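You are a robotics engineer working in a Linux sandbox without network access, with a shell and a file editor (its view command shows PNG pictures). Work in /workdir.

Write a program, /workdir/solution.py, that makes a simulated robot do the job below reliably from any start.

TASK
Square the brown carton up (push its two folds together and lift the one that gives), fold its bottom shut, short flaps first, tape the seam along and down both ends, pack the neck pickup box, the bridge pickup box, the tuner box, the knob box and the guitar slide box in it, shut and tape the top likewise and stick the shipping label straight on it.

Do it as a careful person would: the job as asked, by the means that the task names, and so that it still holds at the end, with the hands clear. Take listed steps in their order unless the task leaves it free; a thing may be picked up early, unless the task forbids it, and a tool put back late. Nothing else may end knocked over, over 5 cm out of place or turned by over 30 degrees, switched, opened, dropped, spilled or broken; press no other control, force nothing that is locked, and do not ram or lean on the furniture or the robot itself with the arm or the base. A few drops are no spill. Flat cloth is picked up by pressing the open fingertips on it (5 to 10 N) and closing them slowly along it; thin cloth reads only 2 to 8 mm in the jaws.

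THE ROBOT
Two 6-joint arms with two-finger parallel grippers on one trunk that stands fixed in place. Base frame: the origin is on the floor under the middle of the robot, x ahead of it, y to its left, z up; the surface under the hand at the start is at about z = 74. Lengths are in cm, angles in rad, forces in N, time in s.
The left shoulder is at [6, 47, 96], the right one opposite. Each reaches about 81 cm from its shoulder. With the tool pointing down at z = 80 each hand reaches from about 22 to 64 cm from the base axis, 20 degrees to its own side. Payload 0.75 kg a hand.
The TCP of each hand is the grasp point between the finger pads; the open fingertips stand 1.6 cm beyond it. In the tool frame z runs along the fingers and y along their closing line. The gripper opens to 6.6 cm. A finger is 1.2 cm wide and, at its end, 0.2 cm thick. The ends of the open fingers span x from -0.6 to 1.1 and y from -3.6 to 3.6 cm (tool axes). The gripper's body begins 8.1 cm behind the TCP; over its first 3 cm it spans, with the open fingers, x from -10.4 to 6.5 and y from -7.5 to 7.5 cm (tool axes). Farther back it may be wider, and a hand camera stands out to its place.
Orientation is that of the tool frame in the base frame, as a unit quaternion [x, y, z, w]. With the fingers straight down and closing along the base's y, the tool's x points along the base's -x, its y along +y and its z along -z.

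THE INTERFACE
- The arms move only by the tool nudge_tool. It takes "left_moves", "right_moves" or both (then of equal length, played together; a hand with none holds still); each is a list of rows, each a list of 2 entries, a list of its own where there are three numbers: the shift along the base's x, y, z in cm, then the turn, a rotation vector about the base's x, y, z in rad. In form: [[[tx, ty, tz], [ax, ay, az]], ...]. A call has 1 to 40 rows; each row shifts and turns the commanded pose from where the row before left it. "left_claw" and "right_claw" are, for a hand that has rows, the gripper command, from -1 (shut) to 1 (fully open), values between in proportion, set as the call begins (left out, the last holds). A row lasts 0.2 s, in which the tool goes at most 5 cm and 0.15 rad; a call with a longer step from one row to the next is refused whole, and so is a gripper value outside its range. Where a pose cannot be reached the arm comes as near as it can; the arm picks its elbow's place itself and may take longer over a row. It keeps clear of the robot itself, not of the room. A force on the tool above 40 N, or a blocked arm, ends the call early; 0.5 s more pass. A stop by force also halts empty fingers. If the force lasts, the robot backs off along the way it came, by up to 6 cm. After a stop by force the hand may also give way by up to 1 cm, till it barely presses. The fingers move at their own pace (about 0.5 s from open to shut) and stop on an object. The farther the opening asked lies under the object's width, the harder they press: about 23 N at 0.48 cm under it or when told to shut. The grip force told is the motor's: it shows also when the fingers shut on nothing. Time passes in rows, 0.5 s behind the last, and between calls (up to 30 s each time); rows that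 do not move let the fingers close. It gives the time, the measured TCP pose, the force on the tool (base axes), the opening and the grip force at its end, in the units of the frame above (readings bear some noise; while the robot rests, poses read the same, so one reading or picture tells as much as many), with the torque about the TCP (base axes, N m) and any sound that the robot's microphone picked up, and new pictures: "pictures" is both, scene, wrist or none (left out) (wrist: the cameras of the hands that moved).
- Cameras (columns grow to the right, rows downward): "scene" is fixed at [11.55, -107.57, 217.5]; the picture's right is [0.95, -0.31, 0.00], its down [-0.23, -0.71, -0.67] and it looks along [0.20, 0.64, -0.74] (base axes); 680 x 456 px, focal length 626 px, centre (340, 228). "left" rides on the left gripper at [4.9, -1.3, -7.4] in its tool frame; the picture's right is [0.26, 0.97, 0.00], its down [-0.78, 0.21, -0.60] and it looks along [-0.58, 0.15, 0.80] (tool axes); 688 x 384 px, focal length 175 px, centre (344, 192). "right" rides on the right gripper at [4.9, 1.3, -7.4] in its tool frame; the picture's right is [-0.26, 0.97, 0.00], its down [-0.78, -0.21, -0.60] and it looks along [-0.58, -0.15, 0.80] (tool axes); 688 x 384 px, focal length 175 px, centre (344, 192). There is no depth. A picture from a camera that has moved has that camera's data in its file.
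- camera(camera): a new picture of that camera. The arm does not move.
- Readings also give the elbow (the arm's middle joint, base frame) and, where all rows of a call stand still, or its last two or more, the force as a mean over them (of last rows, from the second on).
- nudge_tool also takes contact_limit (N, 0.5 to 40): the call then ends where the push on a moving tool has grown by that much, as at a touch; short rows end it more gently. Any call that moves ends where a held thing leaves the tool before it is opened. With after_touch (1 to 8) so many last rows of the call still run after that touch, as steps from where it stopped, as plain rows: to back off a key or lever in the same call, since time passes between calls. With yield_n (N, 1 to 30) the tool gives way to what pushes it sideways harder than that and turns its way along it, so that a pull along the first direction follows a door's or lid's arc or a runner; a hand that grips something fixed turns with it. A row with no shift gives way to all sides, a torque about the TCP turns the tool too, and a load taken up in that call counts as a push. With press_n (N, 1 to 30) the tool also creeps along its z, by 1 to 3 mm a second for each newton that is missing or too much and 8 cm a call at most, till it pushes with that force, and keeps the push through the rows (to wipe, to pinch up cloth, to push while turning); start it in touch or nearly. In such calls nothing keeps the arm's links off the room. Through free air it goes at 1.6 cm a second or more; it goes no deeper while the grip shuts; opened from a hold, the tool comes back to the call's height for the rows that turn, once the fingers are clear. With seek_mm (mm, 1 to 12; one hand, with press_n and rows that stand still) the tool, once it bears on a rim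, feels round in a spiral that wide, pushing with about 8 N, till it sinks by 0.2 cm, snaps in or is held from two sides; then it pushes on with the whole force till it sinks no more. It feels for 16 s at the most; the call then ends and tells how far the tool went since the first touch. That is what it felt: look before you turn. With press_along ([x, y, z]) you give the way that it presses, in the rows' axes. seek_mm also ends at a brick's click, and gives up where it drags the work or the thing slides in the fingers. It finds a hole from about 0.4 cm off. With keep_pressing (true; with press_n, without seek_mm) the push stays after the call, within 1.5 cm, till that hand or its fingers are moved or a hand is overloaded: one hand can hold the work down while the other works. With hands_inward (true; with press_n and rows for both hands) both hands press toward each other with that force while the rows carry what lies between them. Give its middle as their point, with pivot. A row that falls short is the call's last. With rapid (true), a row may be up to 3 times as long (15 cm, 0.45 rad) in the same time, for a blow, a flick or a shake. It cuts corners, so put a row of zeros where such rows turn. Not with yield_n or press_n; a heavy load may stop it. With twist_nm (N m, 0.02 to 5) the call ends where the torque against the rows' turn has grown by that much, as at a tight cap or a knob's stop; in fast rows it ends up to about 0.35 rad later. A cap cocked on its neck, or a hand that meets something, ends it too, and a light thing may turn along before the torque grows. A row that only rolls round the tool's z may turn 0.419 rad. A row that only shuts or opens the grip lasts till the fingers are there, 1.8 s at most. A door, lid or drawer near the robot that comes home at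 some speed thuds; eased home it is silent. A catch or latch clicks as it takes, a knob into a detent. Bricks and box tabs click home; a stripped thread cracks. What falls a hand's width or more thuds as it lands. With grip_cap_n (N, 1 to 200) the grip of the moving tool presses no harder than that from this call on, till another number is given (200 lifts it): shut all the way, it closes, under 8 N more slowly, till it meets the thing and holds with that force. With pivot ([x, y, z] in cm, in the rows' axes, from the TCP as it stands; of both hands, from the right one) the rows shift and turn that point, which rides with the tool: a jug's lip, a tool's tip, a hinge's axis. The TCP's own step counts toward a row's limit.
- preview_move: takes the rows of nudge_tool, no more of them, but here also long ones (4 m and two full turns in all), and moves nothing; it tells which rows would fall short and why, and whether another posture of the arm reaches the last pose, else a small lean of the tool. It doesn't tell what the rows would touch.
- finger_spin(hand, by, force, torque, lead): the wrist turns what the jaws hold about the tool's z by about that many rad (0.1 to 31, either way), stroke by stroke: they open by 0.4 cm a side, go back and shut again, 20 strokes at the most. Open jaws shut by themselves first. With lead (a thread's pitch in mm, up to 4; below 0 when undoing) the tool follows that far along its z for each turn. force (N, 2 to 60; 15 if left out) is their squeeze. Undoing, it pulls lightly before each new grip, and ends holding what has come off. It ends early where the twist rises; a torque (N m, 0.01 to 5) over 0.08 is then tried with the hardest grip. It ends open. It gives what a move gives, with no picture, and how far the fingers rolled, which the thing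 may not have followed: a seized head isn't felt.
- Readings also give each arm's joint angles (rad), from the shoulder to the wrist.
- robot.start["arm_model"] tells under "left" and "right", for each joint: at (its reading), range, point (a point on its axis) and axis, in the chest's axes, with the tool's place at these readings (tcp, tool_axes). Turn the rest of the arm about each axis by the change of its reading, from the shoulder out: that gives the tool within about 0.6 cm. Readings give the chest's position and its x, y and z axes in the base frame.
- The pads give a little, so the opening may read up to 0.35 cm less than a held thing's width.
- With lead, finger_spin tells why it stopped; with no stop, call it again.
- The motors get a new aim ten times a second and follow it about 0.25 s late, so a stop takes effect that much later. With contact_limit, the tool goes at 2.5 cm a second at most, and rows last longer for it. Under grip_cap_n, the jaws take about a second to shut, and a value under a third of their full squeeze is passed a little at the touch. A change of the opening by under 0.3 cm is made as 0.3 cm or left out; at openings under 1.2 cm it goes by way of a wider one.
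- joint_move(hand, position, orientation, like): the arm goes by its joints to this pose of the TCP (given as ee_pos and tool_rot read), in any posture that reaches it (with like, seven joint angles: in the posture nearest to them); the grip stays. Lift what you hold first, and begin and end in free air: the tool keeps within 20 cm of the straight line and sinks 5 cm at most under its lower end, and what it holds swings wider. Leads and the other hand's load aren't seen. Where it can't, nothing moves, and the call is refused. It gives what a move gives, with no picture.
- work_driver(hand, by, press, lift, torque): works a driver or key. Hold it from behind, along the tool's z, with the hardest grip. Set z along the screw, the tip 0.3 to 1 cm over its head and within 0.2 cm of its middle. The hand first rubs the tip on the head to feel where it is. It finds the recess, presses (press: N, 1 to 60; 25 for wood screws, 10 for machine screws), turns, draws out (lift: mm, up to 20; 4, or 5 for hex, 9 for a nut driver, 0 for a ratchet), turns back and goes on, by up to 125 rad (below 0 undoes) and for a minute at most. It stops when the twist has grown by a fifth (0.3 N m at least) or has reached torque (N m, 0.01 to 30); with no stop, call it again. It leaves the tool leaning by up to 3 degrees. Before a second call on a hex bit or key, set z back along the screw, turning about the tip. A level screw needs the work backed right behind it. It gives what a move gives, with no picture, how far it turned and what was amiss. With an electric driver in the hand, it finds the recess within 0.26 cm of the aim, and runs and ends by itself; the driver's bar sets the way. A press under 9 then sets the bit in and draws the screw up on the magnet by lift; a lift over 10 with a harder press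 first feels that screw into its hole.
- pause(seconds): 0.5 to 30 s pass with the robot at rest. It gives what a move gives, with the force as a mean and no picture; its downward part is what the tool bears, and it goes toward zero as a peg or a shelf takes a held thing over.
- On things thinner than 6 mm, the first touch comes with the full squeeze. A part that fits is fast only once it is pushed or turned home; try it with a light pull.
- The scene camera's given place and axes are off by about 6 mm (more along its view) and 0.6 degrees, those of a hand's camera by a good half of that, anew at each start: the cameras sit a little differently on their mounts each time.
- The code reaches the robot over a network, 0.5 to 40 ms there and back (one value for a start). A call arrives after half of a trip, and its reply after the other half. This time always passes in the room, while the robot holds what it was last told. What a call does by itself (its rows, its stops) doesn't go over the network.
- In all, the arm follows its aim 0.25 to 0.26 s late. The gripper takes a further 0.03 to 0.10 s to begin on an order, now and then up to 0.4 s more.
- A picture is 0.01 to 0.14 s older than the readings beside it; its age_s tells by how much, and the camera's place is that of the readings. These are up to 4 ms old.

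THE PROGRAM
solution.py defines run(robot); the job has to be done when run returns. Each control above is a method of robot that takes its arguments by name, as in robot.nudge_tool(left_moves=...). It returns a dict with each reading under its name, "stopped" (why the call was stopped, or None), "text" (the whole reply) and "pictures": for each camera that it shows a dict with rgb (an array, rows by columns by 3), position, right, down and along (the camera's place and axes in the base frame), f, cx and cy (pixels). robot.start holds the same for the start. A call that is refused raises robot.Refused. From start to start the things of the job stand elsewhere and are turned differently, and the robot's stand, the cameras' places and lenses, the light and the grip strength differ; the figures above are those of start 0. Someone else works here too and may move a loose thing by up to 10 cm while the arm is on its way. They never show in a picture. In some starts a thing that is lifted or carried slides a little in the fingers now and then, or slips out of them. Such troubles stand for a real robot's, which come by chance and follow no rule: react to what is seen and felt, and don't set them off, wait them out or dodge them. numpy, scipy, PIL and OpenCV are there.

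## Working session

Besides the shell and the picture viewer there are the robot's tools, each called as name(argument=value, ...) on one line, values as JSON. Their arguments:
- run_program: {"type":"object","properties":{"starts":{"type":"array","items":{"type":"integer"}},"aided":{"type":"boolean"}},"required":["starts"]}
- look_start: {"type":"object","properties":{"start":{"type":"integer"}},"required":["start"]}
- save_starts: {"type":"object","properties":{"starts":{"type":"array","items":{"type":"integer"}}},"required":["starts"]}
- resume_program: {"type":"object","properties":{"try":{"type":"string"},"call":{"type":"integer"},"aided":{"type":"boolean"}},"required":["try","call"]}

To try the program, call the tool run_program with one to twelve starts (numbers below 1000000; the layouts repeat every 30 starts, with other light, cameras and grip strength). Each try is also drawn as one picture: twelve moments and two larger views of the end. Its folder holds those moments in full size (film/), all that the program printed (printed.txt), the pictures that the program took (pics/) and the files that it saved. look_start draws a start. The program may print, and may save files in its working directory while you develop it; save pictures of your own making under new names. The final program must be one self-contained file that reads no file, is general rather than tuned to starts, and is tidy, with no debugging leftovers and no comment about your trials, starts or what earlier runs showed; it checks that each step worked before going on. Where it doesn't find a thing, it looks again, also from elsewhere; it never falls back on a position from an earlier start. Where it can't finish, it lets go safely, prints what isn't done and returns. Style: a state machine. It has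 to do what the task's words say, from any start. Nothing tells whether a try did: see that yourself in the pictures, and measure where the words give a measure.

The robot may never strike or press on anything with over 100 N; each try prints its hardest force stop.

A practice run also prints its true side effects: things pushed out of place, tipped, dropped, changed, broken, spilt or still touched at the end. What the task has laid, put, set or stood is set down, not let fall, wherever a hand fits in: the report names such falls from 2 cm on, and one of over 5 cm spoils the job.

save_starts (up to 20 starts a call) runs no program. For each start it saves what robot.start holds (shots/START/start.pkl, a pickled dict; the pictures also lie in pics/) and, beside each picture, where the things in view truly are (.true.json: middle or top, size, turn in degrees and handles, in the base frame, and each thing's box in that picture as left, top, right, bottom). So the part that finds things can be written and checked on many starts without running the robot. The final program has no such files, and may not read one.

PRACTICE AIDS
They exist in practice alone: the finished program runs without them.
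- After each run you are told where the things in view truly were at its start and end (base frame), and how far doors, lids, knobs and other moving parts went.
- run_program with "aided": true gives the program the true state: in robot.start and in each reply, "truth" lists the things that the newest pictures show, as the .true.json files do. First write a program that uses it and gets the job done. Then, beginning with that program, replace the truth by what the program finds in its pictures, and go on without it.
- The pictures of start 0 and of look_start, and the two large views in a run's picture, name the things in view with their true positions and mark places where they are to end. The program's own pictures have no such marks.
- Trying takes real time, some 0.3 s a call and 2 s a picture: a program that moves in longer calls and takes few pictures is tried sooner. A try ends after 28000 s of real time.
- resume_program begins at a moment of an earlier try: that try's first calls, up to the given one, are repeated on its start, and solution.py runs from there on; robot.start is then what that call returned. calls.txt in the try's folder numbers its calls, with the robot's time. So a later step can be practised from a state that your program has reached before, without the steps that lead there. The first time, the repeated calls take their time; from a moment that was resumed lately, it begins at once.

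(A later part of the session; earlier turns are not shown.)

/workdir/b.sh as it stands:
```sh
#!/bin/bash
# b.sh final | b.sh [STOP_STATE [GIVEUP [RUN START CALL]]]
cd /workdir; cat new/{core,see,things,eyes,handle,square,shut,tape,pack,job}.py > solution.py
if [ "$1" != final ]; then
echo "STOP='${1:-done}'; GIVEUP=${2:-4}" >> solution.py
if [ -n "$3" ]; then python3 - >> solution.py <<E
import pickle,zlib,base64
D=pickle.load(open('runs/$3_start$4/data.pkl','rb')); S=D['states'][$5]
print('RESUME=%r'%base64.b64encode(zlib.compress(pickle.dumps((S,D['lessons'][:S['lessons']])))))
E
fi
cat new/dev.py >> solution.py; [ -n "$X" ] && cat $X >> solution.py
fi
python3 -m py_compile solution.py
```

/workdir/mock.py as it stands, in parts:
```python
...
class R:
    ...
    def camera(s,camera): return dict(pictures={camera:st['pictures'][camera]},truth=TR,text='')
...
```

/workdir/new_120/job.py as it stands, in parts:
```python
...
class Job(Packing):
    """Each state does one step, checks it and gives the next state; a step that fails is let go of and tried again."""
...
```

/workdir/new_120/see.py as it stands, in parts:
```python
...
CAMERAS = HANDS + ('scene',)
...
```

run_program(starts=[100,101,102,103,104,105,106,107,108,109,110,111])

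```text
start 100: the program ran to its end; ended at 1088 s after 667 calls; force stops 0; side effects: none; picture: runs/120_start100/film.png
truly, at the start (base frame, cm): brown carton middle [43.8, 14.0, 74.2], turned -90.0 degrees; neck pickup box middle [29.9, 37.0, 75.8], turned -114.0 degrees; brown carton inside top [39.3, 14.0, 82.3], turned -90.0 degrees; bridge pickup box middle [61.4, 14.9, 75.8], turned -90.0 degrees; tuner box middle [39.9, 54.3, 75.7], turned 133.0 degrees; knob box middle [29.7, 52.6, 75.3], turned 87.0 degrees; guitar slide box middle [43.3, -41.9, 75.5], turned -77.0 degrees; shipping label middle [54.3, 38.0, 81.5], turned -90.0 degrees; brown carton back bottom flap middle [34.7, -2.0, 75.1], turned to 0.0 degrees (shut 90.0, open 0.0); brown carton front bottom flap middle [34.7, 14.0, 74.2], turned to 0.0 degrees (shut 90.0, open 0.0); brown carton back wall middle [43.8, -2.0, 75.1], turned to 178.0 degrees (shut 90.0, open 0.0); brown carton left bottom flap middle [35.1, 17.0, 74.8], turned to 0.0 degrees (shut 90.0, open 0.0); brown carton left wall middle [43.8, 17.0, 74.8], turned to 2.0 degrees (shut 90.0, open 0.0); brown carton back top flap middle [52.9, -2.0, 75.1], turned to 0.0 degrees (shut 90.0, open 0.0); brown carton front top flap middle [52.9, 14.0, 74.2], turned to 0.0 degrees (shut 90.0, open 0.0); brown carton left top flap middle [52.5, 17.0, 74.8], turned to 0.0 degrees (shut 90.0, open 0.0)
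truly, at the end (base frame, cm): shipping label middle [38.6, -0.9, 84.5], turned -158.0 degrees; label feeder middle [56.9, 38.0, 77.7], turned -90.0 degrees; brown carton left wall middle [37.6, 10.5, 79.2], turned to 89.8 degrees (shut 90.0, open 0.0); brown carton left top flap middle [39.2, 6.8, 83.9], turned to 89.8 degrees (shut 90.0, open 0.0); brown carton front top flap middle [45.7, 1.7, 84.3], turned to 90.1 degrees (shut 90.0, open 0.0); brown carton back top flap middle [38.0, -1.4, 84.3], turned to 90.0 degrees (shut 90.0, open 0.0)
truly, parts that move: brown carton back bottom flap turns from 90 (shut) to 0 (open) degrees: 0 at the start, 0 to 90.3 on the way, 90 at the end; brown carton front bottom flap turns from 90 (shut) to 0 (open) degrees: 0 at the start, -0.1 to 90.3 on the way, 90 at the end; brown carton back wall turns from 90 (shut) to 0 (open) degrees: 178 at the start, 45 to 178 on the way, 90.2 at the end; brown carton left bottom flap turns from 90 (shut) to 0 (open) degrees: 0 at the start, -22.8 to 108.4 on the way, 89.7 at the end; brown carton left wall turns from 90 (shut) to 0 (open) degrees: 2 at the start, 2 to 90.9 on the way, 89.8 at the end; brown carton back top flap turns from 90 (shut) to 0 (open) degrees: 0 at the start, -93.9 to 90.3 on the way, 90 at the end; brown carton front top flap turns from 90 (shut) to 0 (open) degrees: 0 at the start, -97.5 to 90.3 on the way, 90.1 at the end; brown carton left top flap turns from 90 (shut) to 0 (open) degrees: 0 at the start, -77.4 to 105.6 on the way, 89.8 at the end
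tape_bottom: stopped in row 7 (right hand): the held thing left the tool; the commanded pose is now the measured one
pack_boxes: stopped in row 3 (left hand): the held thing left the tool; the commanded pose is now the measured one

start 101: the program ran to its end; ended at 1136 s after 708 calls; force stops 0; side effects: none; picture: runs/120_start101/film.png
truly, at the start (base frame, cm): neck pickup box middle [35.7, 33.9, 75.8], turned 57.0 degrees; brown carton inside top [44.3, 14.0, 82.3], turned -90.0 degrees; bridge pickup box middle [45.3, 34.0, 75.8], turned -90.0 degrees; tuner box middle [40.6, 47.0, 75.7], turned -9.0 degrees; knob box middle [39.4, 54.5, 75.3], turned 178.0 degrees; guitar slide box middle [52.8, -38.6, 75.5], turned 140.0 degrees; shipping label middle [59.3, 38.0, 81.5], turned -90.0 degrees; brown carton back bottom flap middle [39.7, -2.0, 75.1], turned to 0.0 degrees (shut 90.0, open 0.0); brown carton back wall middle [48.8, -2.0, 75.1], turned to 178.0 degrees (shut 90.0, open 0.0); brown carton front bottom flap middle [39.7, 14.0, 74.2], turned to 0.0 degrees (shut 90.0, open 0.0); brown carton left bottom flap middle [40.0, 17.0, 74.8], turned to 0.0 degrees (shut 90.0, open 0.0); label feeder middle [61.9, 38.0, 77.7], turned -90.0 degrees; brown carton left wall middle [48.8, 17.0, 74.8], turned to 2.0 degrees (shut 90.0, open 0.0); brown carton back top flap middle [57.9, -2.0, 75.1], turned to 0.0 degrees (shut 90.0, open 0.0); red tape gun middle [51.2, -24.3, 76.9], turned 5.0 degrees; brown carton left top flap middle [57.5, 17.0, 74.8], turned to 0.0 degrees (shut 90.0, open 0.0)
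truly, at the end (base frame, cm): brown carton middle [50.3, 3.6, 79.2], turned -70.0 degrees; shipping label middle [39.3, 0.2, 84.5], turned -160.0 degrees; brown carton left wall middle [38.8, 11.4, 79.2], turned to 89.7 degrees (shut 90.0, open 0.0); brown carton left top flap middle [40.2, 7.5, 83.9], turned to 89.8 degrees (shut 90.0, open 0.0); label feeder middle [61.9, 38.0, 77.7], turned -90.0 degrees; brown carton front top flap middle [46.4, 2.2, 84.3], turned to 90.1 degrees (shut 90.0, open 0.0); brown carton back top flap middle [38.7, -0.6, 84.3], turned to 90.0 degrees (shut 90.0, open 0.0)
truly, parts that move: brown carton back bottom flap turns from 90 (shut) to 0 (open) degrees: 0 at the start, 0 to 90.3 on the way, 89.9 at the end; brown carton back wall turns from 90 (shut) to 0 (open) degrees: 178 at the start, 45 to 178 on the way, 90.3 at the end; brown carton front bottom flap turns from 90 (shut) to 0 (open) degrees: 0 at the start, -0.1 to 90.3 on the way, 90 at the end; brown carton left bottom flap turns from 90 (shut) to 0 (open) degrees: 0 at the start, -22.3 to 107.3 on the way, 89.7 at the end; brown carton left wall turns from 90 (shut) to 0 (open) degrees: 2 at the start, 2 to 91.1 on the way, 89.7 at the end; brown carton back top flap turns from 90 (shut) to 0 (open) degrees: 0 at the start, -93.2 to 90.3 on the way, 90 at the end; brown carton left top flap turns from 90 (shut) to 0 (open) degrees: 0 at the start, -74.5 to 107.1 on the way, 89.8 at the end; brown carton right bottom flap turns from 90 (shut) to 0 (open) degrees: -0 at the start, -21.8 to 107 on the way, 89.7 at the end
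square_up: the fold did not give

start 102: the program ran to its end; ended at 1058 s after 663 calls; force stops 0; side effects: none; picture: runs/120_start102/film.png
truly, at the start (base frame, cm): neck pickup box middle [37.3, 36.0, 75.8], turned 102.0 degrees; brown carton inside top [48.0, 19.0, 82.3], turned -100.0 degrees; bridge pickup box middle [48.6, 43.7, 75.8], turned -38.0 degrees; tuner box middle [47.7, 57.3, 75.7], turned 120.0 degrees; knob box middle [58.5, 57.6, 75.3], turned 130.0 degrees; guitar slide box middle [57.4, -33.6, 75.5], turned -144.0 degrees; shipping label middle [63.1, 42.3, 81.5], turned -94.0 degrees; brown carton back bottom flap middle [40.7, 4.0, 75.1], turned to 0.0 degrees (shut 90.0, open 0.0); brown carton back wall middle [49.7, 2.5, 75.1], turned to 178.0 degrees (shut 90.0, open 0.0); brown carton front bottom flap middle [43.4, 19.8, 74.2], turned to 0.0 degrees (shut 90.0, open 0.0); brown carton left bottom flap middle [44.3, 22.7, 74.8], turned to 0.0 degrees (shut 90.0, open 0.0); red tape gun middle [48.1, -16.8, 76.9], turned 1.0 degrees; brown carton back top flap middle [58.7, 0.9, 75.1], turned to 0.0 degrees (shut 90.0, open 0.0); brown carton left wall middle [52.9, 21.2, 74.8], turned to 2.0 degrees (shut 90.0, open 0.0); label feeder middle [65.7, 42.2, 77.7], turned -94.0 degrees; brown carton front top flap middle [61.4, 16.7, 74.2], turned to 0.0 degrees (shut 90.0, open 0.0)
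truly, at the end (base frame, cm): brown carton middle [49.6, 11.1, 79.2], turned -69.0 degrees; shipping label middle [38.3, 7.4, 84.5], turned -158.0 degrees; brown carton left top flap middle [39.5, 14.8, 83.9], turned to 89.8 degrees (shut 90.0, open 0.0); brown carton left wall middle [38.0, 18.6, 79.2], turned to 89.7 degrees (shut 90.0, open 0.0); brown carton front top flap middle [45.8, 9.7, 84.3], turned to 90.1 degrees (shut 90.0, open 0.0); brown carton back top flap middle [38.2, 6.7, 84.3], turned to 90.0 degrees (shut 90.0, open 0.0); brown carton back wall middle [34.4, 5.2, 79.2], turned to 90.3 degrees (shut 90.0, open 0.0); brown carton right top flap middle [44.5, 1.5, 83.9], turned to 89.8 degrees (shut 90.0, open 0.0); label feeder middle [65.7, 42.2, 77.7], turned -94.0 degrees
truly, parts that move: brown carton back bottom flap turns from 90 (shut) to 0 (open) degrees: 0 at the start, 0 to 90.3 on the way, 90 at the end; brown carton back wall turns from 90 (shut) to 0 (open) degrees: 178 at the start, 45 to 178 on the way, 90.3 at the end; brown carton front bottom flap turns from 90 (shut) to 0 (open) degrees: 0 at the start, -0.1 to 90.3 on the way, 90 at the end; brown carton left bottom flap turns from 90 (shut) to 0 (open) degrees: 0 at the start, -23 to 105.6 on the way, 89.7 at the end; brown carton back top flap turns from 90 (shut) to 0 (open) degrees: 0 at the start, -93.7 to 90.3 on the way, 90 at the end; brown carton left wall turns from 90 (shut) to 0 (open) degrees: 2 at the start, 2 to 90.5 on the way, 89.7 at the end; brown carton front top flap turns from 90 (shut) to 0 (open) degrees: 0 at the start, -96.3 to 90.3 on the way, 90.1 at the end; brown carton left top flap turns from 90 (shut) to 0 (open) degrees: 0 at the start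, -73.4 to 105.1 on the way, 89.8 at the end

start 103: the program ran to its end; ended at 1041 s after 630 calls; force stops 0; side effects: none; picture: runs/120_start103/film.png
truly, at the start (base frame, cm): brown carton middle [39.8, 12.2, 74.2], turned -68.0 degrees; neck pickup box middle [36.7, 33.6, 75.8], turned 142.0 degrees; brown carton inside top [35.7, 10.6, 82.3], turned -68.0 degrees; bridge pickup box middle [64.9, 24.3, 75.8], turned -85.0 degrees; tuner box middle [44.2, 49.3, 75.7], turned -145.0 degrees; knob box middle [31.8, 54.3, 75.3], turned -176.0 degrees; guitar slide box middle [62.1, -40.9, 75.5], turned 134.0 degrees; shipping label middle [55.0, 39.7, 81.5], turned -83.0 degrees; brown carton front bottom flap middle [31.4, 8.8, 74.2], turned to 0.0 degrees (shut 90.0, open 0.0); brown carton left bottom flap middle [30.6, 11.8, 74.8], turned to 0.0 degrees (shut 90.0, open 0.0); brown carton back bottom flap middle [37.4, -6.0, 75.1], turned to 0.0 degrees (shut 90.0, open 0.0); brown carton left wall middle [38.7, 15.0, 74.8], turned to 2.0 degrees (shut 90.0, open 0.0); brown carton back wall middle [45.9, -2.6, 75.1], turned to 178.0 degrees (shut 90.0, open 0.0); brown carton left top flap middle [46.8, 18.3, 74.8], turned to 0.0 degrees (shut 90.0, open 0.0); brown carton front top flap middle [48.3, 15.7, 74.2], turned to 0.0 degrees (shut 90.0, open 0.0); brown carton back top flap middle [54.3, 0.9, 75.1], turned to 0.0 degrees (shut 90.0, open 0.0)
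truly, at the end (base frame, cm): brown carton middle [49.9, 0.1, 79.2], turned -70.0 degrees; shipping label middle [38.6, -3.1, 84.5], turned -160.0 degrees; label feeder middle [57.6, 40.0, 77.7], turned -83.0 degrees; brown carton left wall middle [38.4, 7.8, 79.2], turned to 89.7 degrees (shut 90.0, open 0.0); brown carton left top flap middle [39.8, 4.0, 83.9], turned to 89.8 degrees (shut 90.0, open 0.0); brown carton front top flap middle [46.0, -1.3, 84.3], turned to 90.1 degrees (shut 90.0, open 0.0); brown carton back top flap middle [38.3, -4.2, 84.3], turned to 90.0 degrees (shut 90.0, open 0.0)
truly, parts that move: brown carton front bottom flap turns from 90 (shut) to 0 (open) degrees: 0 at the start, -0.1 to 90.3 on the way, 90 at the end; brown carton left bottom flap turns from 90 (shut) to 0 (open) degrees: 0 at the start, -23.6 to 108.3 on the way, 89.7 at the end; brown carton back bottom flap turns from 90 (shut) to 0 (open) degrees: 0 at the start, 0 to 90.3 on the way, 90 at the end; brown carton left wall turns from 90 (shut) to 0 (open) degrees: 2 at the start, 2 to 92 on the way, 89.7 at the end; brown carton back wall turns from 90 (shut) to 0 (open) degrees: 178 at the start, 45 to 178 on the way, 90.3 at the end; brown carton left top flap turns from 90 (shut) to 0 (open) degrees: 0 at the start, -74 to 104.3 on the way, 89.8 at the end; brown carton front top flap turns from 90 (shut) to 0 (open) degrees: 0 at the start, -98.6 to 90.3 on the way, 90.1 at the end; brown carton back top flap turns from 90 (shut) to 0 (open) degrees: 0 at the start, -93.5 to 90.3 on the way, 90 at the end

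start 104: the program ran to its end; ended at 1063 s after 661 calls; force stops 0; side effects: none; picture: runs/120_start104/film.png
truly, at the start (base frame, cm): brown carton middle [43.8, 19.0, 74.2], turned -90.0 degrees; neck pickup box middle [31.8, 43.4, 75.8], turned 170.0 degrees; brown carton inside top [39.3, 19.0, 82.3], turned -90.0 degrees; bridge pickup box middle [44.5, 40.9, 75.8], turned 154.0 degrees; tuner box middle [30.4, 53.4, 75.7], turned -125.0 degrees; knob box middle [60.1, 31.7, 75.3], turned -90.0 degrees; guitar slide box middle [35.6, -31.2, 75.5], turned -26.0 degrees; shipping label middle [54.3, 43.0, 81.5], turned -90.0 degrees; brown carton back bottom flap middle [34.7, 3.0, 75.1], turned to 0.0 degrees (shut 90.0, open 0.0); brown carton right bottom flap middle [35.1, 0.0, 74.5], turned to -0.0 degrees (shut 90.0, open 0.0); brown carton back wall middle [43.8, 3.0, 75.1], turned to 178.0 degrees (shut 90.0, open 0.0); brown carton right wall middle [43.8, 0.0, 74.5], turned to 2.0 degrees (shut 90.0, open 0.0); brown carton front bottom flap middle [34.7, 19.0, 74.2], turned to 0.0 degrees (shut 90.0, open 0.0); brown carton left bottom flap middle [35.0, 22.0, 74.8], turned to 0.0 degrees (shut 90.0, open 0.0); brown carton back top flap middle [52.9, 3.0, 75.1], turned to 0.0 degrees (shut 90.0, open 0.0); brown carton left wall middle [43.8, 22.0, 74.8], turned to 2.0 degrees (shut 90.0, open 0.0)
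truly, at the end (base frame, cm): brown carton middle [49.9, 8.5, 79.2], turned -70.0 degrees; shipping label middle [38.9, 4.7, 84.5], turned -159.0 degrees; brown carton left top flap middle [39.8, 12.3, 83.9], turned to 89.8 degrees (shut 90.0, open 0.0); brown carton left wall middle [38.3, 16.1, 79.2], turned to 89.8 degrees (shut 90.0, open 0.0); label feeder middle [56.9, 43.0, 77.7], turned -90.0 degrees; brown carton front top flap middle [46.1, 7.1, 84.3], turned to 90.1 degrees (shut 90.0, open 0.0); brown carton back top flap middle [38.4, 4.2, 84.3], turned to 90.1 degrees (shut 90.0, open 0.0); brown carton back wall middle [34.6, 2.8, 79.2], turned to 90.2 degrees (shut 90.0, open 0.0); brown carton right top flap middle [44.7, -1.0, 83.9], turned to 89.8 degrees (shut 90.0, open 0.0)
truly, parts that move: brown carton back bottom flap turns from 90 (shut) to 0 (open) degrees: 0 at the start, -1.5 to 90.3 on the way, 90 at the end; brown carton right bottom flap turns from 90 (shut) to 0 (open) degrees: -0 at the start, -23.5 to 107.7 on the way, 89.7 at the end; brown carton back wall turns from 90 (shut) to 0 (open) degrees: 178 at the start, 45 to 178 on the way, 90.2 at the end; brown carton right wall turns from 90 (shut) to 0 (open) degrees: 2 at the start, 2 to 135 on the way, 89.8 at the end; brown carton front bottom flap turns from 90 (shut) to 0 (open) degrees: 0 at the start, -1.5 to 90.3 on the way, 90 at the end; brown carton left bottom flap turns from 90 (shut) to 0 (open) degrees: 0 at the start, -23.1 to 106.7 on the way, 89.7 at the end; brown carton back top flap turns from 90 (shut) to 0 (open) degrees: 0 at the start, -94.6 to 90.3 on the way, 90.1 at the end; brown carton left wall turns from 90 (shut) to 0 (open) degrees: 2 at the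 start, 2 to 90.6 on the way, 89.8 at the end

start 105: the program ran to its end; ended at 1018 s after 633 calls; force stops 0; side effects: none; picture: runs/120_start105/film.png
truly, at the start (base frame, cm): brown carton middle [43.2, 8.9, 74.2], turned -78.0 degrees; neck pickup box middle [34.9, 30.2, 75.8], turned -80.0 degrees; brown carton inside top [38.9, 8.0, 82.3], turned -78.0 degrees; bridge pickup box middle [45.3, 34.0, 75.8], turned -90.0 degrees; tuner box middle [53.3, 53.9, 75.7], turned 165.0 degrees; knob box middle [47.7, 44.8, 75.3], turned -101.0 degrees; guitar slide box middle [57.9, -41.3, 75.5], turned 153.0 degrees; shipping label middle [61.2, 36.5, 81.5], turned -70.0 degrees; brown carton back bottom flap middle [37.6, -8.6, 75.1], turned to 0.0 degrees (shut 90.0, open 0.0); brown carton front bottom flap middle [34.3, 7.0, 74.2], turned to 0.0 degrees (shut 90.0, open 0.0); brown carton right bottom flap middle [38.6, -11.5, 74.5], turned to -0.0 degrees (shut 90.0, open 0.0); brown carton left bottom flap middle [34.1, 10.0, 74.8], turned to 0.0 degrees (shut 90.0, open 0.0); label feeder middle [63.6, 37.4, 77.7], turned -70.0 degrees; brown carton back wall middle [46.5, -6.8, 75.1], turned to 178.0 degrees (shut 90.0, open 0.0); brown carton right wall middle [47.1, -9.7, 74.5], turned to 2.0 degrees (shut 90.0, open 0.0); brown carton left wall middle [42.6, 11.8, 74.8], turned to 2.0 degrees (shut 90.0, open 0.0)
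truly, at the end (base frame, cm): shipping label middle [38.4, 1.0, 84.5], turned -156.0 degrees; brown carton left top flap middle [38.9, 8.6, 83.9], turned to 89.8 degrees (shut 90.0, open 0.0); brown carton left wall middle [37.2, 12.3, 79.2], turned to 89.8 degrees (shut 90.0, open 0.0); brown carton front top flap middle [45.5, 3.8, 84.3], turned to 90.1 degrees (shut 90.0, open 0.0); label feeder middle [63.6, 37.4, 77.7], turned -70.0 degrees; brown carton back top flap middle [38.0, 0.4, 84.3], turned to 90.0 degrees (shut 90.0, open 0.0); brown carton back wall middle [34.3, -1.3, 79.2], turned to 90.2 degrees (shut 90.0, open 0.0)
truly, parts that move: brown carton back bottom flap turns from 90 (shut) to 0 (open) degrees: 0 at the start, 0 to 90.3 on the way, 90 at the end; brown carton front bottom flap turns from 90 (shut) to 0 (open) degrees: 0 at the start, -0.1 to 90.3 on the way, 90 at the end; brown carton right bottom flap turns from 90 (shut) to 0 (open) degrees: -0 at the start, -22.2 to 108.8 on the way, 89.7 at the end; brown carton left bottom flap turns from 90 (shut) to 0 (open) degrees: 0 at the start, -21.4 to 107.9 on the way, 89.7 at the end; brown carton back wall turns from 90 (shut) to 0 (open) degrees: 178 at the start, 45 to 178 on the way, 90.2 at the end; brown carton right wall turns from 90 (shut) to 0 (open) degrees: 2 at the start, 2 to 135 on the way, 89.8 at the end; brown carton left wall turns from 90 (shut) to 0 (open) degrees: 2 at the start, 2 to 90.7 on the way, 89.8 at the end; brown carton left top flap turns from 90 (shut) to 0 (open) degrees: 0 at the start, -71.7 to 101.5 on the way, 89.8 at the end

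start 106: the program ran to its end; ended at 1092 s after 674 calls; force stops 0; side effects: none; picture: runs/120_start106/film.png
truly, at the start (base frame, cm): brown carton middle [38.3, 13.3, 74.2], turned -68.0 degrees; neck pickup box middle [47.1, 32.4, 75.8], turned -16.0 degrees; brown carton inside top [34.2, 11.6, 82.3], turned -68.0 degrees; bridge pickup box middle [64.8, 9.1, 75.8], turned -76.0 degrees; tuner box middle [36.2, 52.9, 75.7], turned 89.0 degrees; knob box middle [63.1, 32.9, 75.3], turned -141.0 degrees; guitar slide box middle [51.8, -40.8, 75.5], turned 28.0 degrees; shipping label middle [48.8, 47.1, 81.5], turned -105.0 degrees; brown carton back bottom flap middle [35.8, -5.0, 75.1], turned to 0.0 degrees (shut 90.0, open 0.0); brown carton front bottom flap middle [29.9, 9.9, 74.2], turned to 0.0 degrees (shut 90.0, open 0.0); brown carton left bottom flap middle [29.1, 12.8, 74.8], turned to 0.0 degrees (shut 90.0, open 0.0); brown carton back wall middle [44.3, -1.6, 75.1], turned to 178.0 degrees (shut 90.0, open 0.0); brown carton left wall middle [37.2, 16.1, 74.8], turned to 2.0 degrees (shut 90.0, open 0.0); brown carton back top flap middle [52.8, 1.8, 75.1], turned to 0.0 degrees (shut 90.0, open 0.0); brown carton front top flap middle [46.8, 16.7, 74.2], turned to 0.0 degrees (shut 90.0, open 0.0); brown carton left top flap middle [45.3, 19.3, 74.8], turned to 0.0 degrees (shut 90.0, open 0.0)
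truly, at the end (base frame, cm): brown carton middle [50.4, 4.6, 79.2], turned -68.0 degrees; shipping label middle [40.1, 0.5, 84.5], turned -157.0 degrees; label feeder middle [51.3, 46.4, 77.7], turned -105.0 degrees; brown carton left top flap middle [40.2, 8.1, 83.9], turned to 89.8 degrees (shut 90.0, open 0.0); brown carton left wall middle [38.6, 11.9, 79.2], turned to 89.8 degrees (shut 90.0, open 0.0); brown carton front top flap middle [46.7, 3.1, 84.3], turned to 90.1 degrees (shut 90.0, open 0.0); brown carton back top flap middle [39.1, -0.1, 84.3], turned to 90.0 degrees (shut 90.0, open 0.0); brown carton back wall middle [35.3, -1.6, 79.2], turned to 90.2 degrees (shut 90.0, open 0.0)
truly, parts that move: brown carton back bottom flap turns from 90 (shut) to 0 (open) degrees: 0 at the start, 0 to 90.3 on the way, 90 at the end; brown carton front bottom flap turns from 90 (shut) to 0 (open) degrees: 0 at the start, -0.1 to 90.3 on the way, 90 at the end; brown carton left bottom flap turns from 90 (shut) to 0 (open) degrees: 0 at the start, -19.8 to 108.6 on the way, 89.7 at the end; brown carton back wall turns from 90 (shut) to 0 (open) degrees: 178 at the start, 45 to 178 on the way, 90.2 at the end; brown carton left wall turns from 90 (shut) to 0 (open) degrees: 2 at the start, 2 to 90.4 on the way, 89.8 at the end; brown carton back top flap turns from 90 (shut) to 0 (open) degrees: 0 at the start, -93.2 to 90.3 on the way, 90 at the end; brown carton front top flap turns from 90 (shut) to 0 (open) degrees: 0 at the start, -98.7 to 90.3 on the way, 90.1 at the end; brown carton left top flap turns from 90 (shut) to 0 (open) degrees: 0 at the start, -75.6 to 104.3 on the way, 89.8 at the end
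pack_boxes: the left hand cannot reach [37. 53. 83.]

start 107: the program ran to its end; ended at 1064 s after 679 calls; force stops 1, the hardest at 40 N; side effects: none; picture: runs/120_start107/film.png
truly, at the start (base frame, cm): brown carton middle [48.8, 14.0, 74.2], turned -90.0 degrees; neck pickup box middle [43.6, 42.7, 75.8], turned 17.0 degrees; brown carton inside top [44.3, 14.0, 82.3], turned -90.0 degrees; bridge pickup box middle [49.1, 30.2, 75.8], turned 143.0 degrees; tuner box middle [33.8, 45.6, 75.7], turned -81.0 degrees; knob box middle [57.1, 50.9, 75.3], turned 168.0 degrees; guitar slide box middle [45.1, -36.7, 75.5], turned -4.0 degrees; shipping label middle [59.3, 38.0, 81.5], turned -90.0 degrees; brown carton back bottom flap middle [39.7, -2.0, 75.1], turned to 0.0 degrees (shut 90.0, open 0.0); brown carton back wall middle [48.8, -2.0, 75.1], turned to 178.0 degrees (shut 90.0, open 0.0); brown carton front bottom flap middle [39.7, 14.0, 74.2], turned to 0.0 degrees (shut 90.0, open 0.0); label feeder middle [61.9, 38.0, 77.7], turned -90.0 degrees; brown carton left bottom flap middle [40.0, 17.0, 74.8], turned to 0.0 degrees (shut 90.0, open 0.0); brown carton left wall middle [48.8, 17.0, 74.8], turned to 2.0 degrees (shut 90.0, open 0.0); brown carton back top flap middle [57.9, -2.0, 75.1], turned to 0.0 degrees (shut 90.0, open 0.0); brown carton front top flap middle [57.9, 14.0, 74.2], turned to 0.0 degrees (shut 90.0, open 0.0)
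truly, at the end (base frame, cm): brown carton middle [50.4, 3.4, 79.2], turned -69.0 degrees; shipping label middle [39.4, -0.6, 84.5], turned -160.0 degrees; brown carton left wall middle [38.8, 11.0, 79.2], turned to 89.6 degrees (shut 90.0, open 0.0); brown carton left top flap middle [40.2, 7.2, 83.9], turned to 89.8 degrees (shut 90.0, open 0.0); label feeder middle [61.9, 38.0, 77.7], turned -90.0 degrees; brown carton front top flap middle [46.6, 2.0, 84.3], turned to 90.1 degrees (shut 90.0, open 0.0); brown carton back top flap middle [38.9, -1.0, 84.3], turned to 90.0 degrees (shut 90.0, open 0.0); brown carton back wall middle [35.1, -2.4, 79.2], turned to 90.4 degrees (shut 90.0, open 0.0)
truly, parts that move: brown carton back bottom flap turns from 90 (shut) to 0 (open) degrees: 0 at the start, 0 to 90.3 on the way, 89.9 at the end; brown carton back wall turns from 90 (shut) to 0 (open) degrees: 178 at the start, 45 to 178 on the way, 90.4 at the end; brown carton front bottom flap turns from 90 (shut) to 0 (open) degrees: 0 at the start, -0.1 to 90.3 on the way, 90 at the end; brown carton left bottom flap turns from 90 (shut) to 0 (open) degrees: 0 at the start, -20.2 to 108.3 on the way, 89.7 at the end; brown carton left wall turns from 90 (shut) to 0 (open) degrees: 2 at the start, 2 to 90.4 on the way, 89.6 at the end; brown carton back top flap turns from 90 (shut) to 0 (open) degrees: 0 at the start, -95.1 to 90.3 on the way, 90 at the end; brown carton front top flap turns from 90 (shut) to 0 (open) degrees: 0 at the start, -99 to 90.3 on the way, 90.1 at the end; brown carton left top flap turns from 90 (shut) to 0 (open) degrees: 0 at the start, -76.7 to 103.8 on the way, 89.8 at the end
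bring_to_bench: stopped in row 1 (left hand): the force on the tool passed its limit at 40 N (the readings are from after the stop); the commanded pose is now the measured one

start 108: the program ran to its end; ended at 1056 s after 652 calls; force stops 0; side effects: none; picture: runs/120_start108/film.png
truly, at the start (base frame, cm): brown carton middle [48.8, 14.4, 74.2], turned -82.0 degrees; neck pickup box middle [31.6, 34.0, 75.8], turned 65.0 degrees; brown carton inside top [44.3, 13.8, 82.3], turned -82.0 degrees; bridge pickup box middle [41.6, 34.0, 75.8], turned 115.0 degrees; tuner box middle [49.7, 49.3, 75.7], turned 25.0 degrees; knob box middle [31.2, 49.7, 75.3], turned -127.0 degrees; guitar slide box middle [34.6, -42.4, 75.5], turned 142.0 degrees; shipping label middle [56.4, 36.4, 81.5], turned -93.0 degrees; label feeder middle [59.0, 36.3, 77.7], turned -93.0 degrees; brown carton left bottom flap middle [39.7, 16.2, 74.8], turned to 0.0 degrees (shut 90.0, open 0.0); brown carton left wall middle [48.4, 17.4, 74.8], turned to 2.0 degrees (shut 90.0, open 0.0); brown carton front bottom flap middle [39.7, 13.2, 74.2], turned to 0.0 degrees (shut 90.0, open 0.0); red tape gun middle [49.6, -19.4, 76.9], turned 4.0 degrees; brown carton left top flap middle [57.0, 18.6, 74.8], turned to 0.0 degrees (shut 90.0, open 0.0)
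truly, at the end (base frame, cm): shipping label middle [38.4, 4.2, 84.5], turned -158.0 degrees; brown carton left top flap middle [39.1, 11.8, 83.9], turned to 89.8 degrees (shut 90.0, open 0.0); brown carton left wall middle [37.6, 15.5, 79.2], turned to 89.9 degrees (shut 90.0, open 0.0); label feeder middle [59.0, 36.3, 77.7], turned -93.0 degrees; brown carton front top flap middle [45.7, 6.8, 84.3], turned to 90.1 degrees (shut 90.0, open 0.0); brown carton back top flap middle [38.1, 3.6, 84.3], turned to 90.0 degrees (shut 90.0, open 0.0); brown carton back wall middle [34.3, 2.1, 79.2], turned to 90.1 degrees (shut 90.0, open 0.0); brown carton right top flap middle [44.6, -1.3, 83.9], turned to 89.8 degrees (shut 90.0, open 0.0)
truly, parts that move: brown carton left bottom flap turns from 90 (shut) to 0 (open) degrees: 0 at the start, -24.3 to 108.6 on the way, 89.7 at the end; brown carton left wall turns from 90 (shut) to 0 (open) degrees: 2 at the start, 2 to 91.5 on the way, 89.9 at the end; brown carton front bottom flap turns from 90 (shut) to 0 (open) degrees: 0 at the start, -0.1 to 90.3 on the way, 90 at the end; brown carton left top flap turns from 90 (shut) to 0 (open) degrees: 0 at the start, -76.2 to 103.7 on the way, 89.8 at the end; brown carton back bottom flap turns from 90 (shut) to 0 (open) degrees: 0 at the start, 0 to 90.3 on the way, 90 at the end; brown carton back wall turns from 90 (shut) to 0 (open) degrees: 178 at the start, 45 to 178 on the way, 90.1 at the end; brown carton back top flap turns from 90 (shut) to 0 (open) degrees: 0 at the start, -88 to 90.3 on the way, 90 at the end; brown carton right bottom flap turns from 90 (shut) to 0 (open) degrees: -0 at the start, -21.6 to 105.9 on the way, 89.7 at the end

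start 109: the program ran to its end; ended at 1053 s after 643 calls; force stops 0; side effects: none; picture: runs/120_start109/film.png
truly, at the start (base frame, cm): brown carton middle [44.3, 12.1, 74.2], turned -99.0 degrees; neck pickup box middle [47.7, 54.4, 75.8], turned -116.0 degrees; brown carton inside top [39.9, 12.8, 82.3], turned -99.0 degrees; bridge pickup box middle [38.2, 45.2, 75.8], turned 81.0 degrees; tuner box middle [48.7, 40.1, 75.7], turned 6.0 degrees; knob box middle [65.9, 23.2, 75.3], turned 102.0 degrees; guitar slide box middle [55.4, -41.5, 75.5], turned 161.0 degrees; shipping label middle [60.9, 38.6, 81.5], turned -72.0 degrees; brown carton back bottom flap middle [32.9, -2.3, 75.1], turned to 0.0 degrees (shut 90.0, open 0.0); brown carton back wall middle [41.9, -3.7, 75.1], turned to 178.0 degrees (shut 90.0, open 0.0); brown carton right bottom flap middle [32.8, -5.4, 74.5], turned to -0.0 degrees (shut 90.0, open 0.0); brown carton front bottom flap middle [35.3, 13.5, 74.2], turned to 0.0 degrees (shut 90.0, open 0.0); brown carton back top flap middle [51.0, -5.1, 75.1], turned to 0.0 degrees (shut 90.0, open 0.0); brown carton right top flap middle [50.1, -8.0, 74.5], turned to -0.0 degrees (shut 90.0, open 0.0); brown carton left bottom flap middle [36.1, 16.4, 74.8], turned to 0.0 degrees (shut 90.0, open 0.0); brown carton left wall middle [44.8, 15.1, 74.8], turned to 2.0 degrees (shut 90.0, open 0.0)
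truly, at the end (base frame, cm): shipping label middle [38.6, 0.8, 84.5], turned -161.0 degrees; brown carton left wall middle [38.2, 11.7, 79.2], turned to 89.7 degrees (shut 90.0, open 0.0); brown carton left top flap middle [39.7, 7.9, 83.9], turned to 89.8 degrees (shut 90.0, open 0.0); label feeder middle [63.4, 39.4, 77.7], turned -72.0 degrees; brown carton front top flap middle [46.0, 2.6, 84.3], turned to 90.1 degrees (shut 90.0, open 0.0); brown carton back top flap middle [38.3, -0.2, 84.3], turned to 90.0 degrees (shut 90.0, open 0.0); brown carton back wall middle [34.4, -1.6, 79.2], turned to 90.3 degrees (shut 90.0, open 0.0)
truly, parts that move: brown carton back bottom flap turns from 90 (shut) to 0 (open) degrees: 0 at the start, 0 to 90.3 on the way, 90 at the end; brown carton back wall turns from 90 (shut) to 0 (open) degrees: 178 at the start, 45 to 178 on the way, 90.3 at the end; brown carton right bottom flap turns from 90 (shut) to 0 (open) degrees: -0 at the start, -21.4 to 106 on the way, 89.7 at the end; brown carton front bottom flap turns from 90 (shut) to 0 (open) degrees: 0 at the start, -0.1 to 90.3 on the way, 90 at the end; brown carton back top flap turns from 90 (shut) to 0 (open) degrees: 0 at the start, -91.4 to 90.3 on the way, 90 at the end; brown carton right top flap turns from 90 (shut) to 0 (open) degrees: -0 at the start, -74.4 to 102.9 on the way, 89.8 at the end; brown carton left bottom flap turns from 90 (shut) to 0 (open) degrees: 0 at the start, -22.4 to 106.1 on the way, 89.7 at the end; brown carton left wall turns from 90 (shut) to 0 (open) degrees: 2 at the start, 2 to 135 on the way, 89.7 at the end
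pack_boxes: the left hand cannot reach [48. 53. 83.]

start 110: the program ran to its end; ended at 380 s after 248 calls; force stops 0; side effects: none; picture: runs/120_start110/film.png
truly, at the start (base frame, cm): neck pickup box middle [61.3, 25.1, 75.8], turned 71.0 degrees; brown carton inside top [39.3, 19.0, 82.3], turned -90.0 degrees; bridge pickup box middle [41.0, 36.4, 75.8], turned -109.0 degrees; tuner box middle [43.0, 59.7, 75.7], turned 71.0 degrees; knob box middle [35.0, 47.9, 75.3], turned 54.0 degrees; shipping label middle [54.3, 43.0, 81.5], turned -90.0 degrees; brown carton back bottom flap middle [34.7, 3.0, 75.1], turned to 0.0 degrees (shut 90.0, open 0.0); brown carton back wall middle [43.8, 3.0, 75.1], turned to 178.0 degrees (shut 90.0, open 0.0); brown carton front bottom flap middle [34.7, 19.0, 74.2], turned to 0.0 degrees (shut 90.0, open 0.0); brown carton left bottom flap middle [35.1, 22.0, 74.8], turned to 0.0 degrees (shut 90.0, open 0.0); brown carton back top flap middle [52.9, 3.0, 75.1], turned to 0.0 degrees (shut 90.0, open 0.0); brown carton left wall middle [43.8, 22.0, 74.8], turned to 2.0 degrees (shut 90.0, open 0.0); red tape gun middle [46.2, -19.3, 76.9], turned 5.0 degrees; brown carton front top flap middle [52.9, 19.0, 74.2], turned to 0.0 degrees (shut 90.0, open 0.0); brown carton left top flap middle [52.5, 22.0, 74.8], turned to 0.0 degrees (shut 90.0, open 0.0); label feeder middle [56.9, 43.0, 77.7], turned -90.0 degrees
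truly, at the end (base frame, cm): brown carton middle [56.9, 0.8, 90.5], turned -62.0 degrees; neck pickup box middle [61.3, 25.1, 75.8], turned 71.0 degrees; bridge pickup box middle [41.0, 36.4, 75.8], turned -108.0 degrees; tuner box middle [43.0, 59.7, 75.7], turned 71.0 degrees; knob box middle [35.0, 47.9, 75.3], turned 54.0 degrees; guitar slide box middle [44.0, -37.3, 75.5], turned -134.0 degrees; shipping label middle [54.3, 43.0, 81.5], turned -90.0 degrees; red tape gun middle [49.5, -63.2, 76.9], turned -49.0 degrees; label feeder middle [56.9, 43.0, 77.7], turned -90.0 degrees; brown carton left wall middle [51.6, 10.6, 82.3], turned to 89.9 degrees (shut 90.0, open 0.0); brown carton left top flap middle [43.9, 6.5, 82.3], turned to 0.0 degrees (shut 90.0, open 0.0); brown carton front top flap middle [48.9, -3.5, 90.5], turned to 0.1 degrees (shut 90.0, open 0.0); brown carton front bottom flap middle [63.6, 4.4, 87.4], turned to 51.1 degrees (shut 90.0, open 0.0)
truly, parts that move: brown carton back bottom flap turns from 90 (shut) to 0 (open) degrees: 0 at the start, 0 to 90.3 on the way, 50.8 at the end; brown carton back wall turns from 90 (shut) to 0 (open) degrees: 178 at the start, 45 to 178 on the way, 90.1 at the end; brown carton front bottom flap turns from 90 (shut) to 0 (open) degrees: 0 at the start, -0.1 to 90.3 on the way, 51.1 at the end; brown carton left bottom flap turns from 90 (shut) to 0 (open) degrees: 0 at the start, -22 to 108.6 on the way, 87.2 at the end; brown carton back top flap turns from 90 (shut) to 0 (open) degrees: 0 at the start, 0 to 2.6 on the way, 1.2 at the end; brown carton left wall turns from 90 (shut) to 0 (open) degrees: 2 at the start, 2 to 90.1 on the way, 89.9 at the end; brown carton front top flap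 turns from 90 (shut) to 0 (open) degrees: 0 at the start, -2.1 to 2.4 on the way, 0.1 at the end; brown carton left top flap turns from 90 (shut) to 0 (open) degrees: 0 at the start, 0 to 0 on the way, 0 at the end
tape_bottom: stopped in row 1 (right hand): the held thing left the tool; the commanded pose is now the measured one
tape_bottom: the left hand cannot reach [70.  6. 97.]
tape_bottom: the left hand cannot reach [70.  6. 97.]
tape_bottom: the right hand cannot reach [ 62. -19. 104.]
tape_bottom: the right hand cannot reach [ 59. -14.  97.]
tape_bottom: the right hand cannot reach [ 59. -14.  97.]
Not done: tape_bottom, turn_over, open_top, pack_boxes, fold_top, tape_top, put_label, return_gun

start 111: the program ran to its end; ended at 1085 s after 683 calls; force stops 0; side effects: none; picture: runs/120_start111/film.png
truly, at the start (base frame, cm): brown carton middle [46.9, 13.4, 74.2], turned -77.0 degrees; neck pickup box middle [36.0, 32.4, 75.8], turned 46.0 degrees; brown carton inside top [42.5, 12.4, 82.3], turned -77.0 degrees; bridge pickup box middle [48.8, 32.2, 75.8], turned 4.0 degrees; tuner box middle [37.7, 47.3, 75.7], turned 53.0 degrees; knob box middle [59.7, 52.2, 75.3], turned -66.0 degrees; guitar slide box middle [60.6, -40.1, 75.5], turned 145.0 degrees; shipping label middle [60.9, 36.9, 81.5], turned -104.0 degrees; brown carton back bottom flap middle [41.5, -4.3, 75.1], turned to 0.0 degrees (shut 90.0, open 0.0); brown carton front bottom flap middle [38.0, 11.3, 74.2], turned to 0.0 degrees (shut 90.0, open 0.0); brown carton left bottom flap middle [37.7, 14.4, 74.8], turned to 0.0 degrees (shut 90.0, open 0.0); brown carton back wall middle [50.4, -2.2, 75.1], turned to 178.0 degrees (shut 90.0, open 0.0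); brown carton left wall middle [46.2, 16.3, 74.8], turned to 2.0 degrees (shut 90.0, open 0.0); brown carton back top flap middle [59.3, -0.2, 75.1], turned to 0.0 degrees (shut 90.0, open 0.0); brown carton front top flap middle [55.8, 15.4, 74.2], turned to 0.0 degrees (shut 90.0, open 0.0); brown carton left top flap middle [54.7, 18.3, 74.8], turned to 0.0 degrees (shut 90.0, open 0.0)
truly, at the end (base frame, cm): shipping label middle [38.2, -1.1, 84.5], turned -157.0 degrees; brown carton left wall middle [37.5, 10.7, 79.2], turned to 89.7 degrees (shut 90.0, open 0.0); brown carton left top flap middle [39.0, 7.0, 83.9], turned to 89.8 degrees (shut 90.0, open 0.0); label feeder middle [63.4, 36.3, 77.7], turned -104.0 degrees; brown carton front top flap middle [45.5, 1.9, 84.3], turned to 90.1 degrees (shut 90.0, open 0.0); brown carton back top flap middle [37.9, -1.2, 84.3], turned to 90.0 degrees (shut 90.0, open 0.0)
truly, parts that move: brown carton back bottom flap turns from 90 (shut) to 0 (open) degrees: 0 at the start, 0 to 90.3 on the way, 90 at the end; brown carton front bottom flap turns from 90 (shut) to 0 (open) degrees: 0 at the start, -0.1 to 90.3 on the way, 90 at the end; brown carton left bottom flap turns from 90 (shut) to 0 (open) degrees: 0 at the start, -24 to 108.5 on the way, 89.7 at the end; brown carton back wall turns from 90 (shut) to 0 (open) degrees: 178 at the start, 45 to 178 on the way, 90.3 at the end; brown carton left wall turns from 90 (shut) to 0 (open) degrees: 2 at the start, 2 to 90.9 on the way, 89.7 at the end; brown carton back top flap turns from 90 (shut) to 0 (open) degrees: 0 at the start, -90.7 to 90.3 on the way, 90 at the end; brown carton front top flap turns from 90 (shut) to 0 (open) degrees: 0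 at the start, -98.8 to 90.3 on the way, 90.1 at the end; brown carton left top flap turns from 90 (shut) to 0 (open) degrees: 0 at the start, -71.7 to 105.6 on the way, 89.8 at the end
tape_top: stopped in row 1 (right hand): the held thing left the tool; the commanded pose is now the measured one
```

View /workdir/runs/120_start110/film.png

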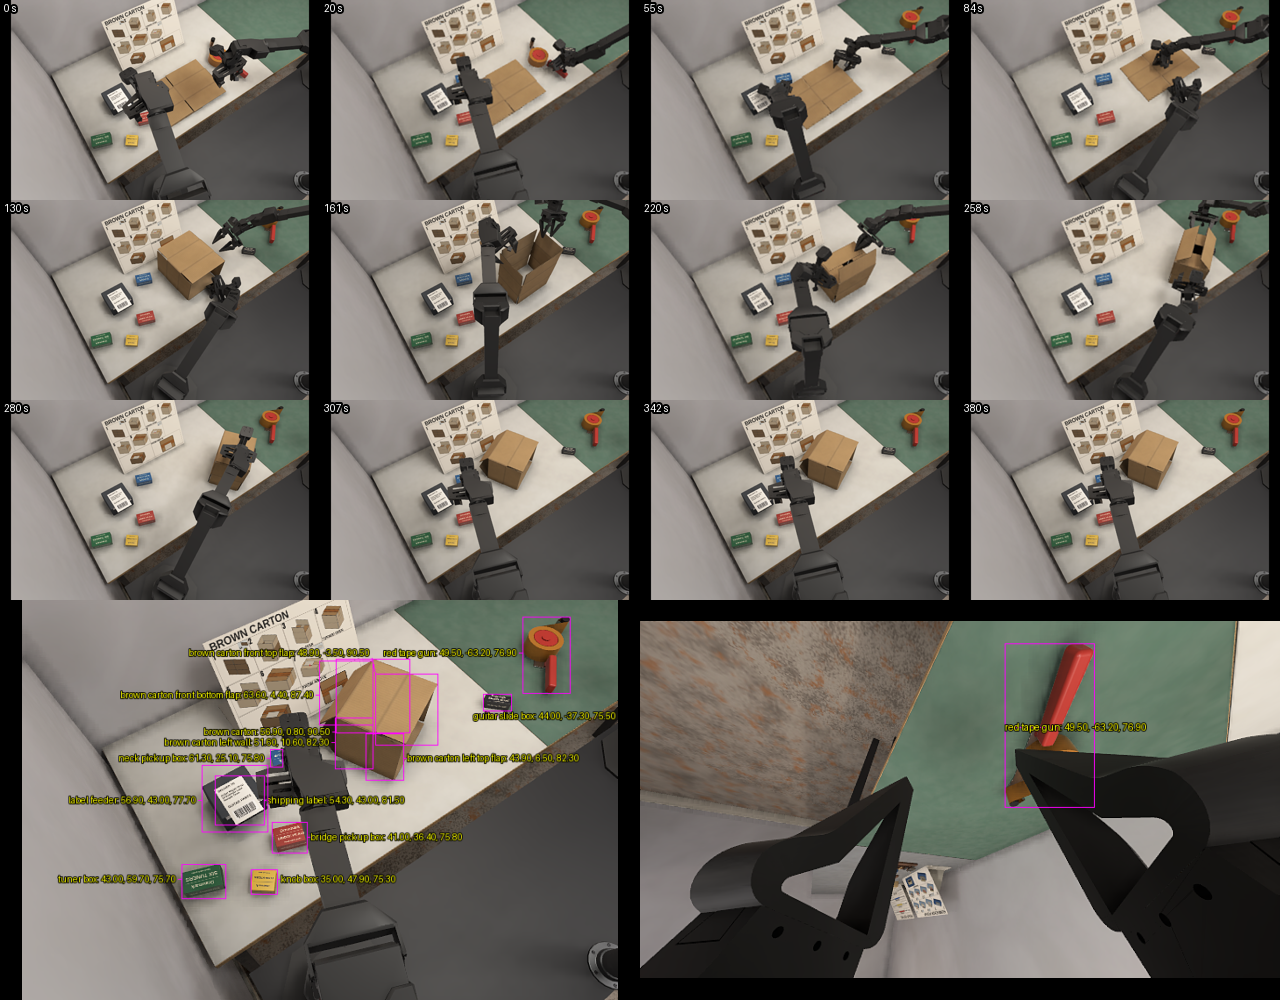

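```bash
cd /workdir && ls runs/120_start110 && sed -n '150,250p' runs/120_start110/calls.txt | cut -c1-170; ls runs/120_start110/pics | grep png | tail -50 | tr '\n' ' '
```

```text
calls.txt
film
film.png
pics
printed.txt
solution.py
150 233.9 s camera
151 234.0 s camera
152 234.1 s camera
153 236.4 s nudge_tool
154 238.2 s joint_move
155 241.3 s nudge_tool
156 243.1 s nudge_tool
157 244.2 s nudge_tool
158 244.3 s camera
159 244.3 s camera
160 244.4 s camera
161 245.4 s nudge_tool
162 247.3 s nudge_tool
163 248.9 s nudge_tool
164 254.7 s nudge_tool
165 256.4 s nudge_tool
166 258.4 s nudge_tool
167 258.4 s camera
168 258.5 s camera
169 258.5 s camera
170 260.5 s nudge_tool
171 262.3 s nudge_tool
172 264.1 s joint_move
173 265.0 s nudge_tool
174 266.6 s nudge_tool
175 266.6 s camera
176 266.7 s camera
177 267.6 s nudge_tool
178 268.3 s nudge_tool
179 269.1 s nudge_tool
180 271.4 s nudge_tool
181 273.2 s nudge_tool
182 273.2 s camera
183 273.3 s camera
184 279.8 s nudge_tool
185 279.8 s camera
186 279.9 s camera
187 286.6 s nudge_tool
188 286.6 s camera
189 286.6 s camera
190 288.9 s nudge_tool
191 290.8 s nudge_tool
192 292.6 s nudge_tool
193 293.6 s nudge_tool
194 295.2 s nudge_tool
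195 296.9 s nudge_tool
196 301.1 s nudge_tool
197 307.0 s nudge_tool
198 307.1 s camera
199 307.1 s camera
200 307.2 s camera
201 310.5 s nudge_tool
202 312.2 s nudge_tool
203 314.4 s nudge_tool
204 316.6 s nudge_tool
205 316.6 s camera
206 316.6 s camera
207 316.7 s camera
208 319.9 s nudge_tool
209 321.7 s nudge_tool
210 323.9 s nudge_tool
211 326.0 s nudge_tool
212 326.0 s camera
213 326.1 s camera
214 326.2 s camera
215 331.5 s nudge_tool
216 331.5 s camera
217 331.6 s camera
218 331.6 s camera
219 334.2 s nudge_tool
220 336.0 s nudge_tool
221 338.2 s nudge_tool
222 342.1 s nudge_tool
223 342.2 s camera
224 342.2 s camera
225 342.3 s camera
226 344.1 s nudge_tool
227 345.9 s joint_move
228 347.8 s nudge_tool
229 349.2 s nudge_tool
230 350.9 s nudge_tool
231 352.9 s nudge_tool
232 354.6 s joint_move
233 356.6 s nudge_tool
234 358.7 s nudge_tool
235 360.9 s nudge_tool
236 360.9 s camera
237 361.0 s camera
238 361.0 s camera
239 362.9 s nudge_tool
240 364.6 s joint_move
241 366.6 s nudge_tool
242 367.9 s nudge_tool
243 369.7 s nudge_tool
244 371.7 s nudge_tool
245 373.4 s joint_move
246 375.3 s nudge_tool
247 377.4 s nudge_tool
248 379.6 s nudge_tool
128_scene.png 132_left.png 133_right.png 134_scene.png 147_scene.png 148_right.png 152_left.png 153_right.png 154_scene.png 161_left.png 162_right.png 163_scene.png 169_left.png 170_right.png 171_scene.png 172_left.png 173_right.png 174_scene.png 180_left.png 181_right.png 182_scene.png 190_left.png 191_right.png 192_scene.png 198_scene.png 199_left.png 205_scene.png 206_left.png 208_scene.png 209_right.png 211_scene.png 212_right.png 222_left.png 223_right.png 224_scene.png 229_left.png 230_right.png 231_scene.png 236_left.png 237_right.png 238_scene.png 240_left.png 241_right.png 242_scene.png 247_left.png 248_right.png 249_scene.png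 261_left.png 262_right.png 263_scene.png 
```

```bash
cd /workdir && cat > h_r.py <<'E'
def SETUP(b):
    inner=Job.travel
    def travel(b,height,**k):
        if sum(b.failures.values()) and b.state=='tape_bottom': 
            for c in CAMERAS: b.robot.camera(camera=c)
        return inner(b,height,**k)
    Job.travel=travel
E
./b.sh fold_top 2
```

```text
(no output)
```

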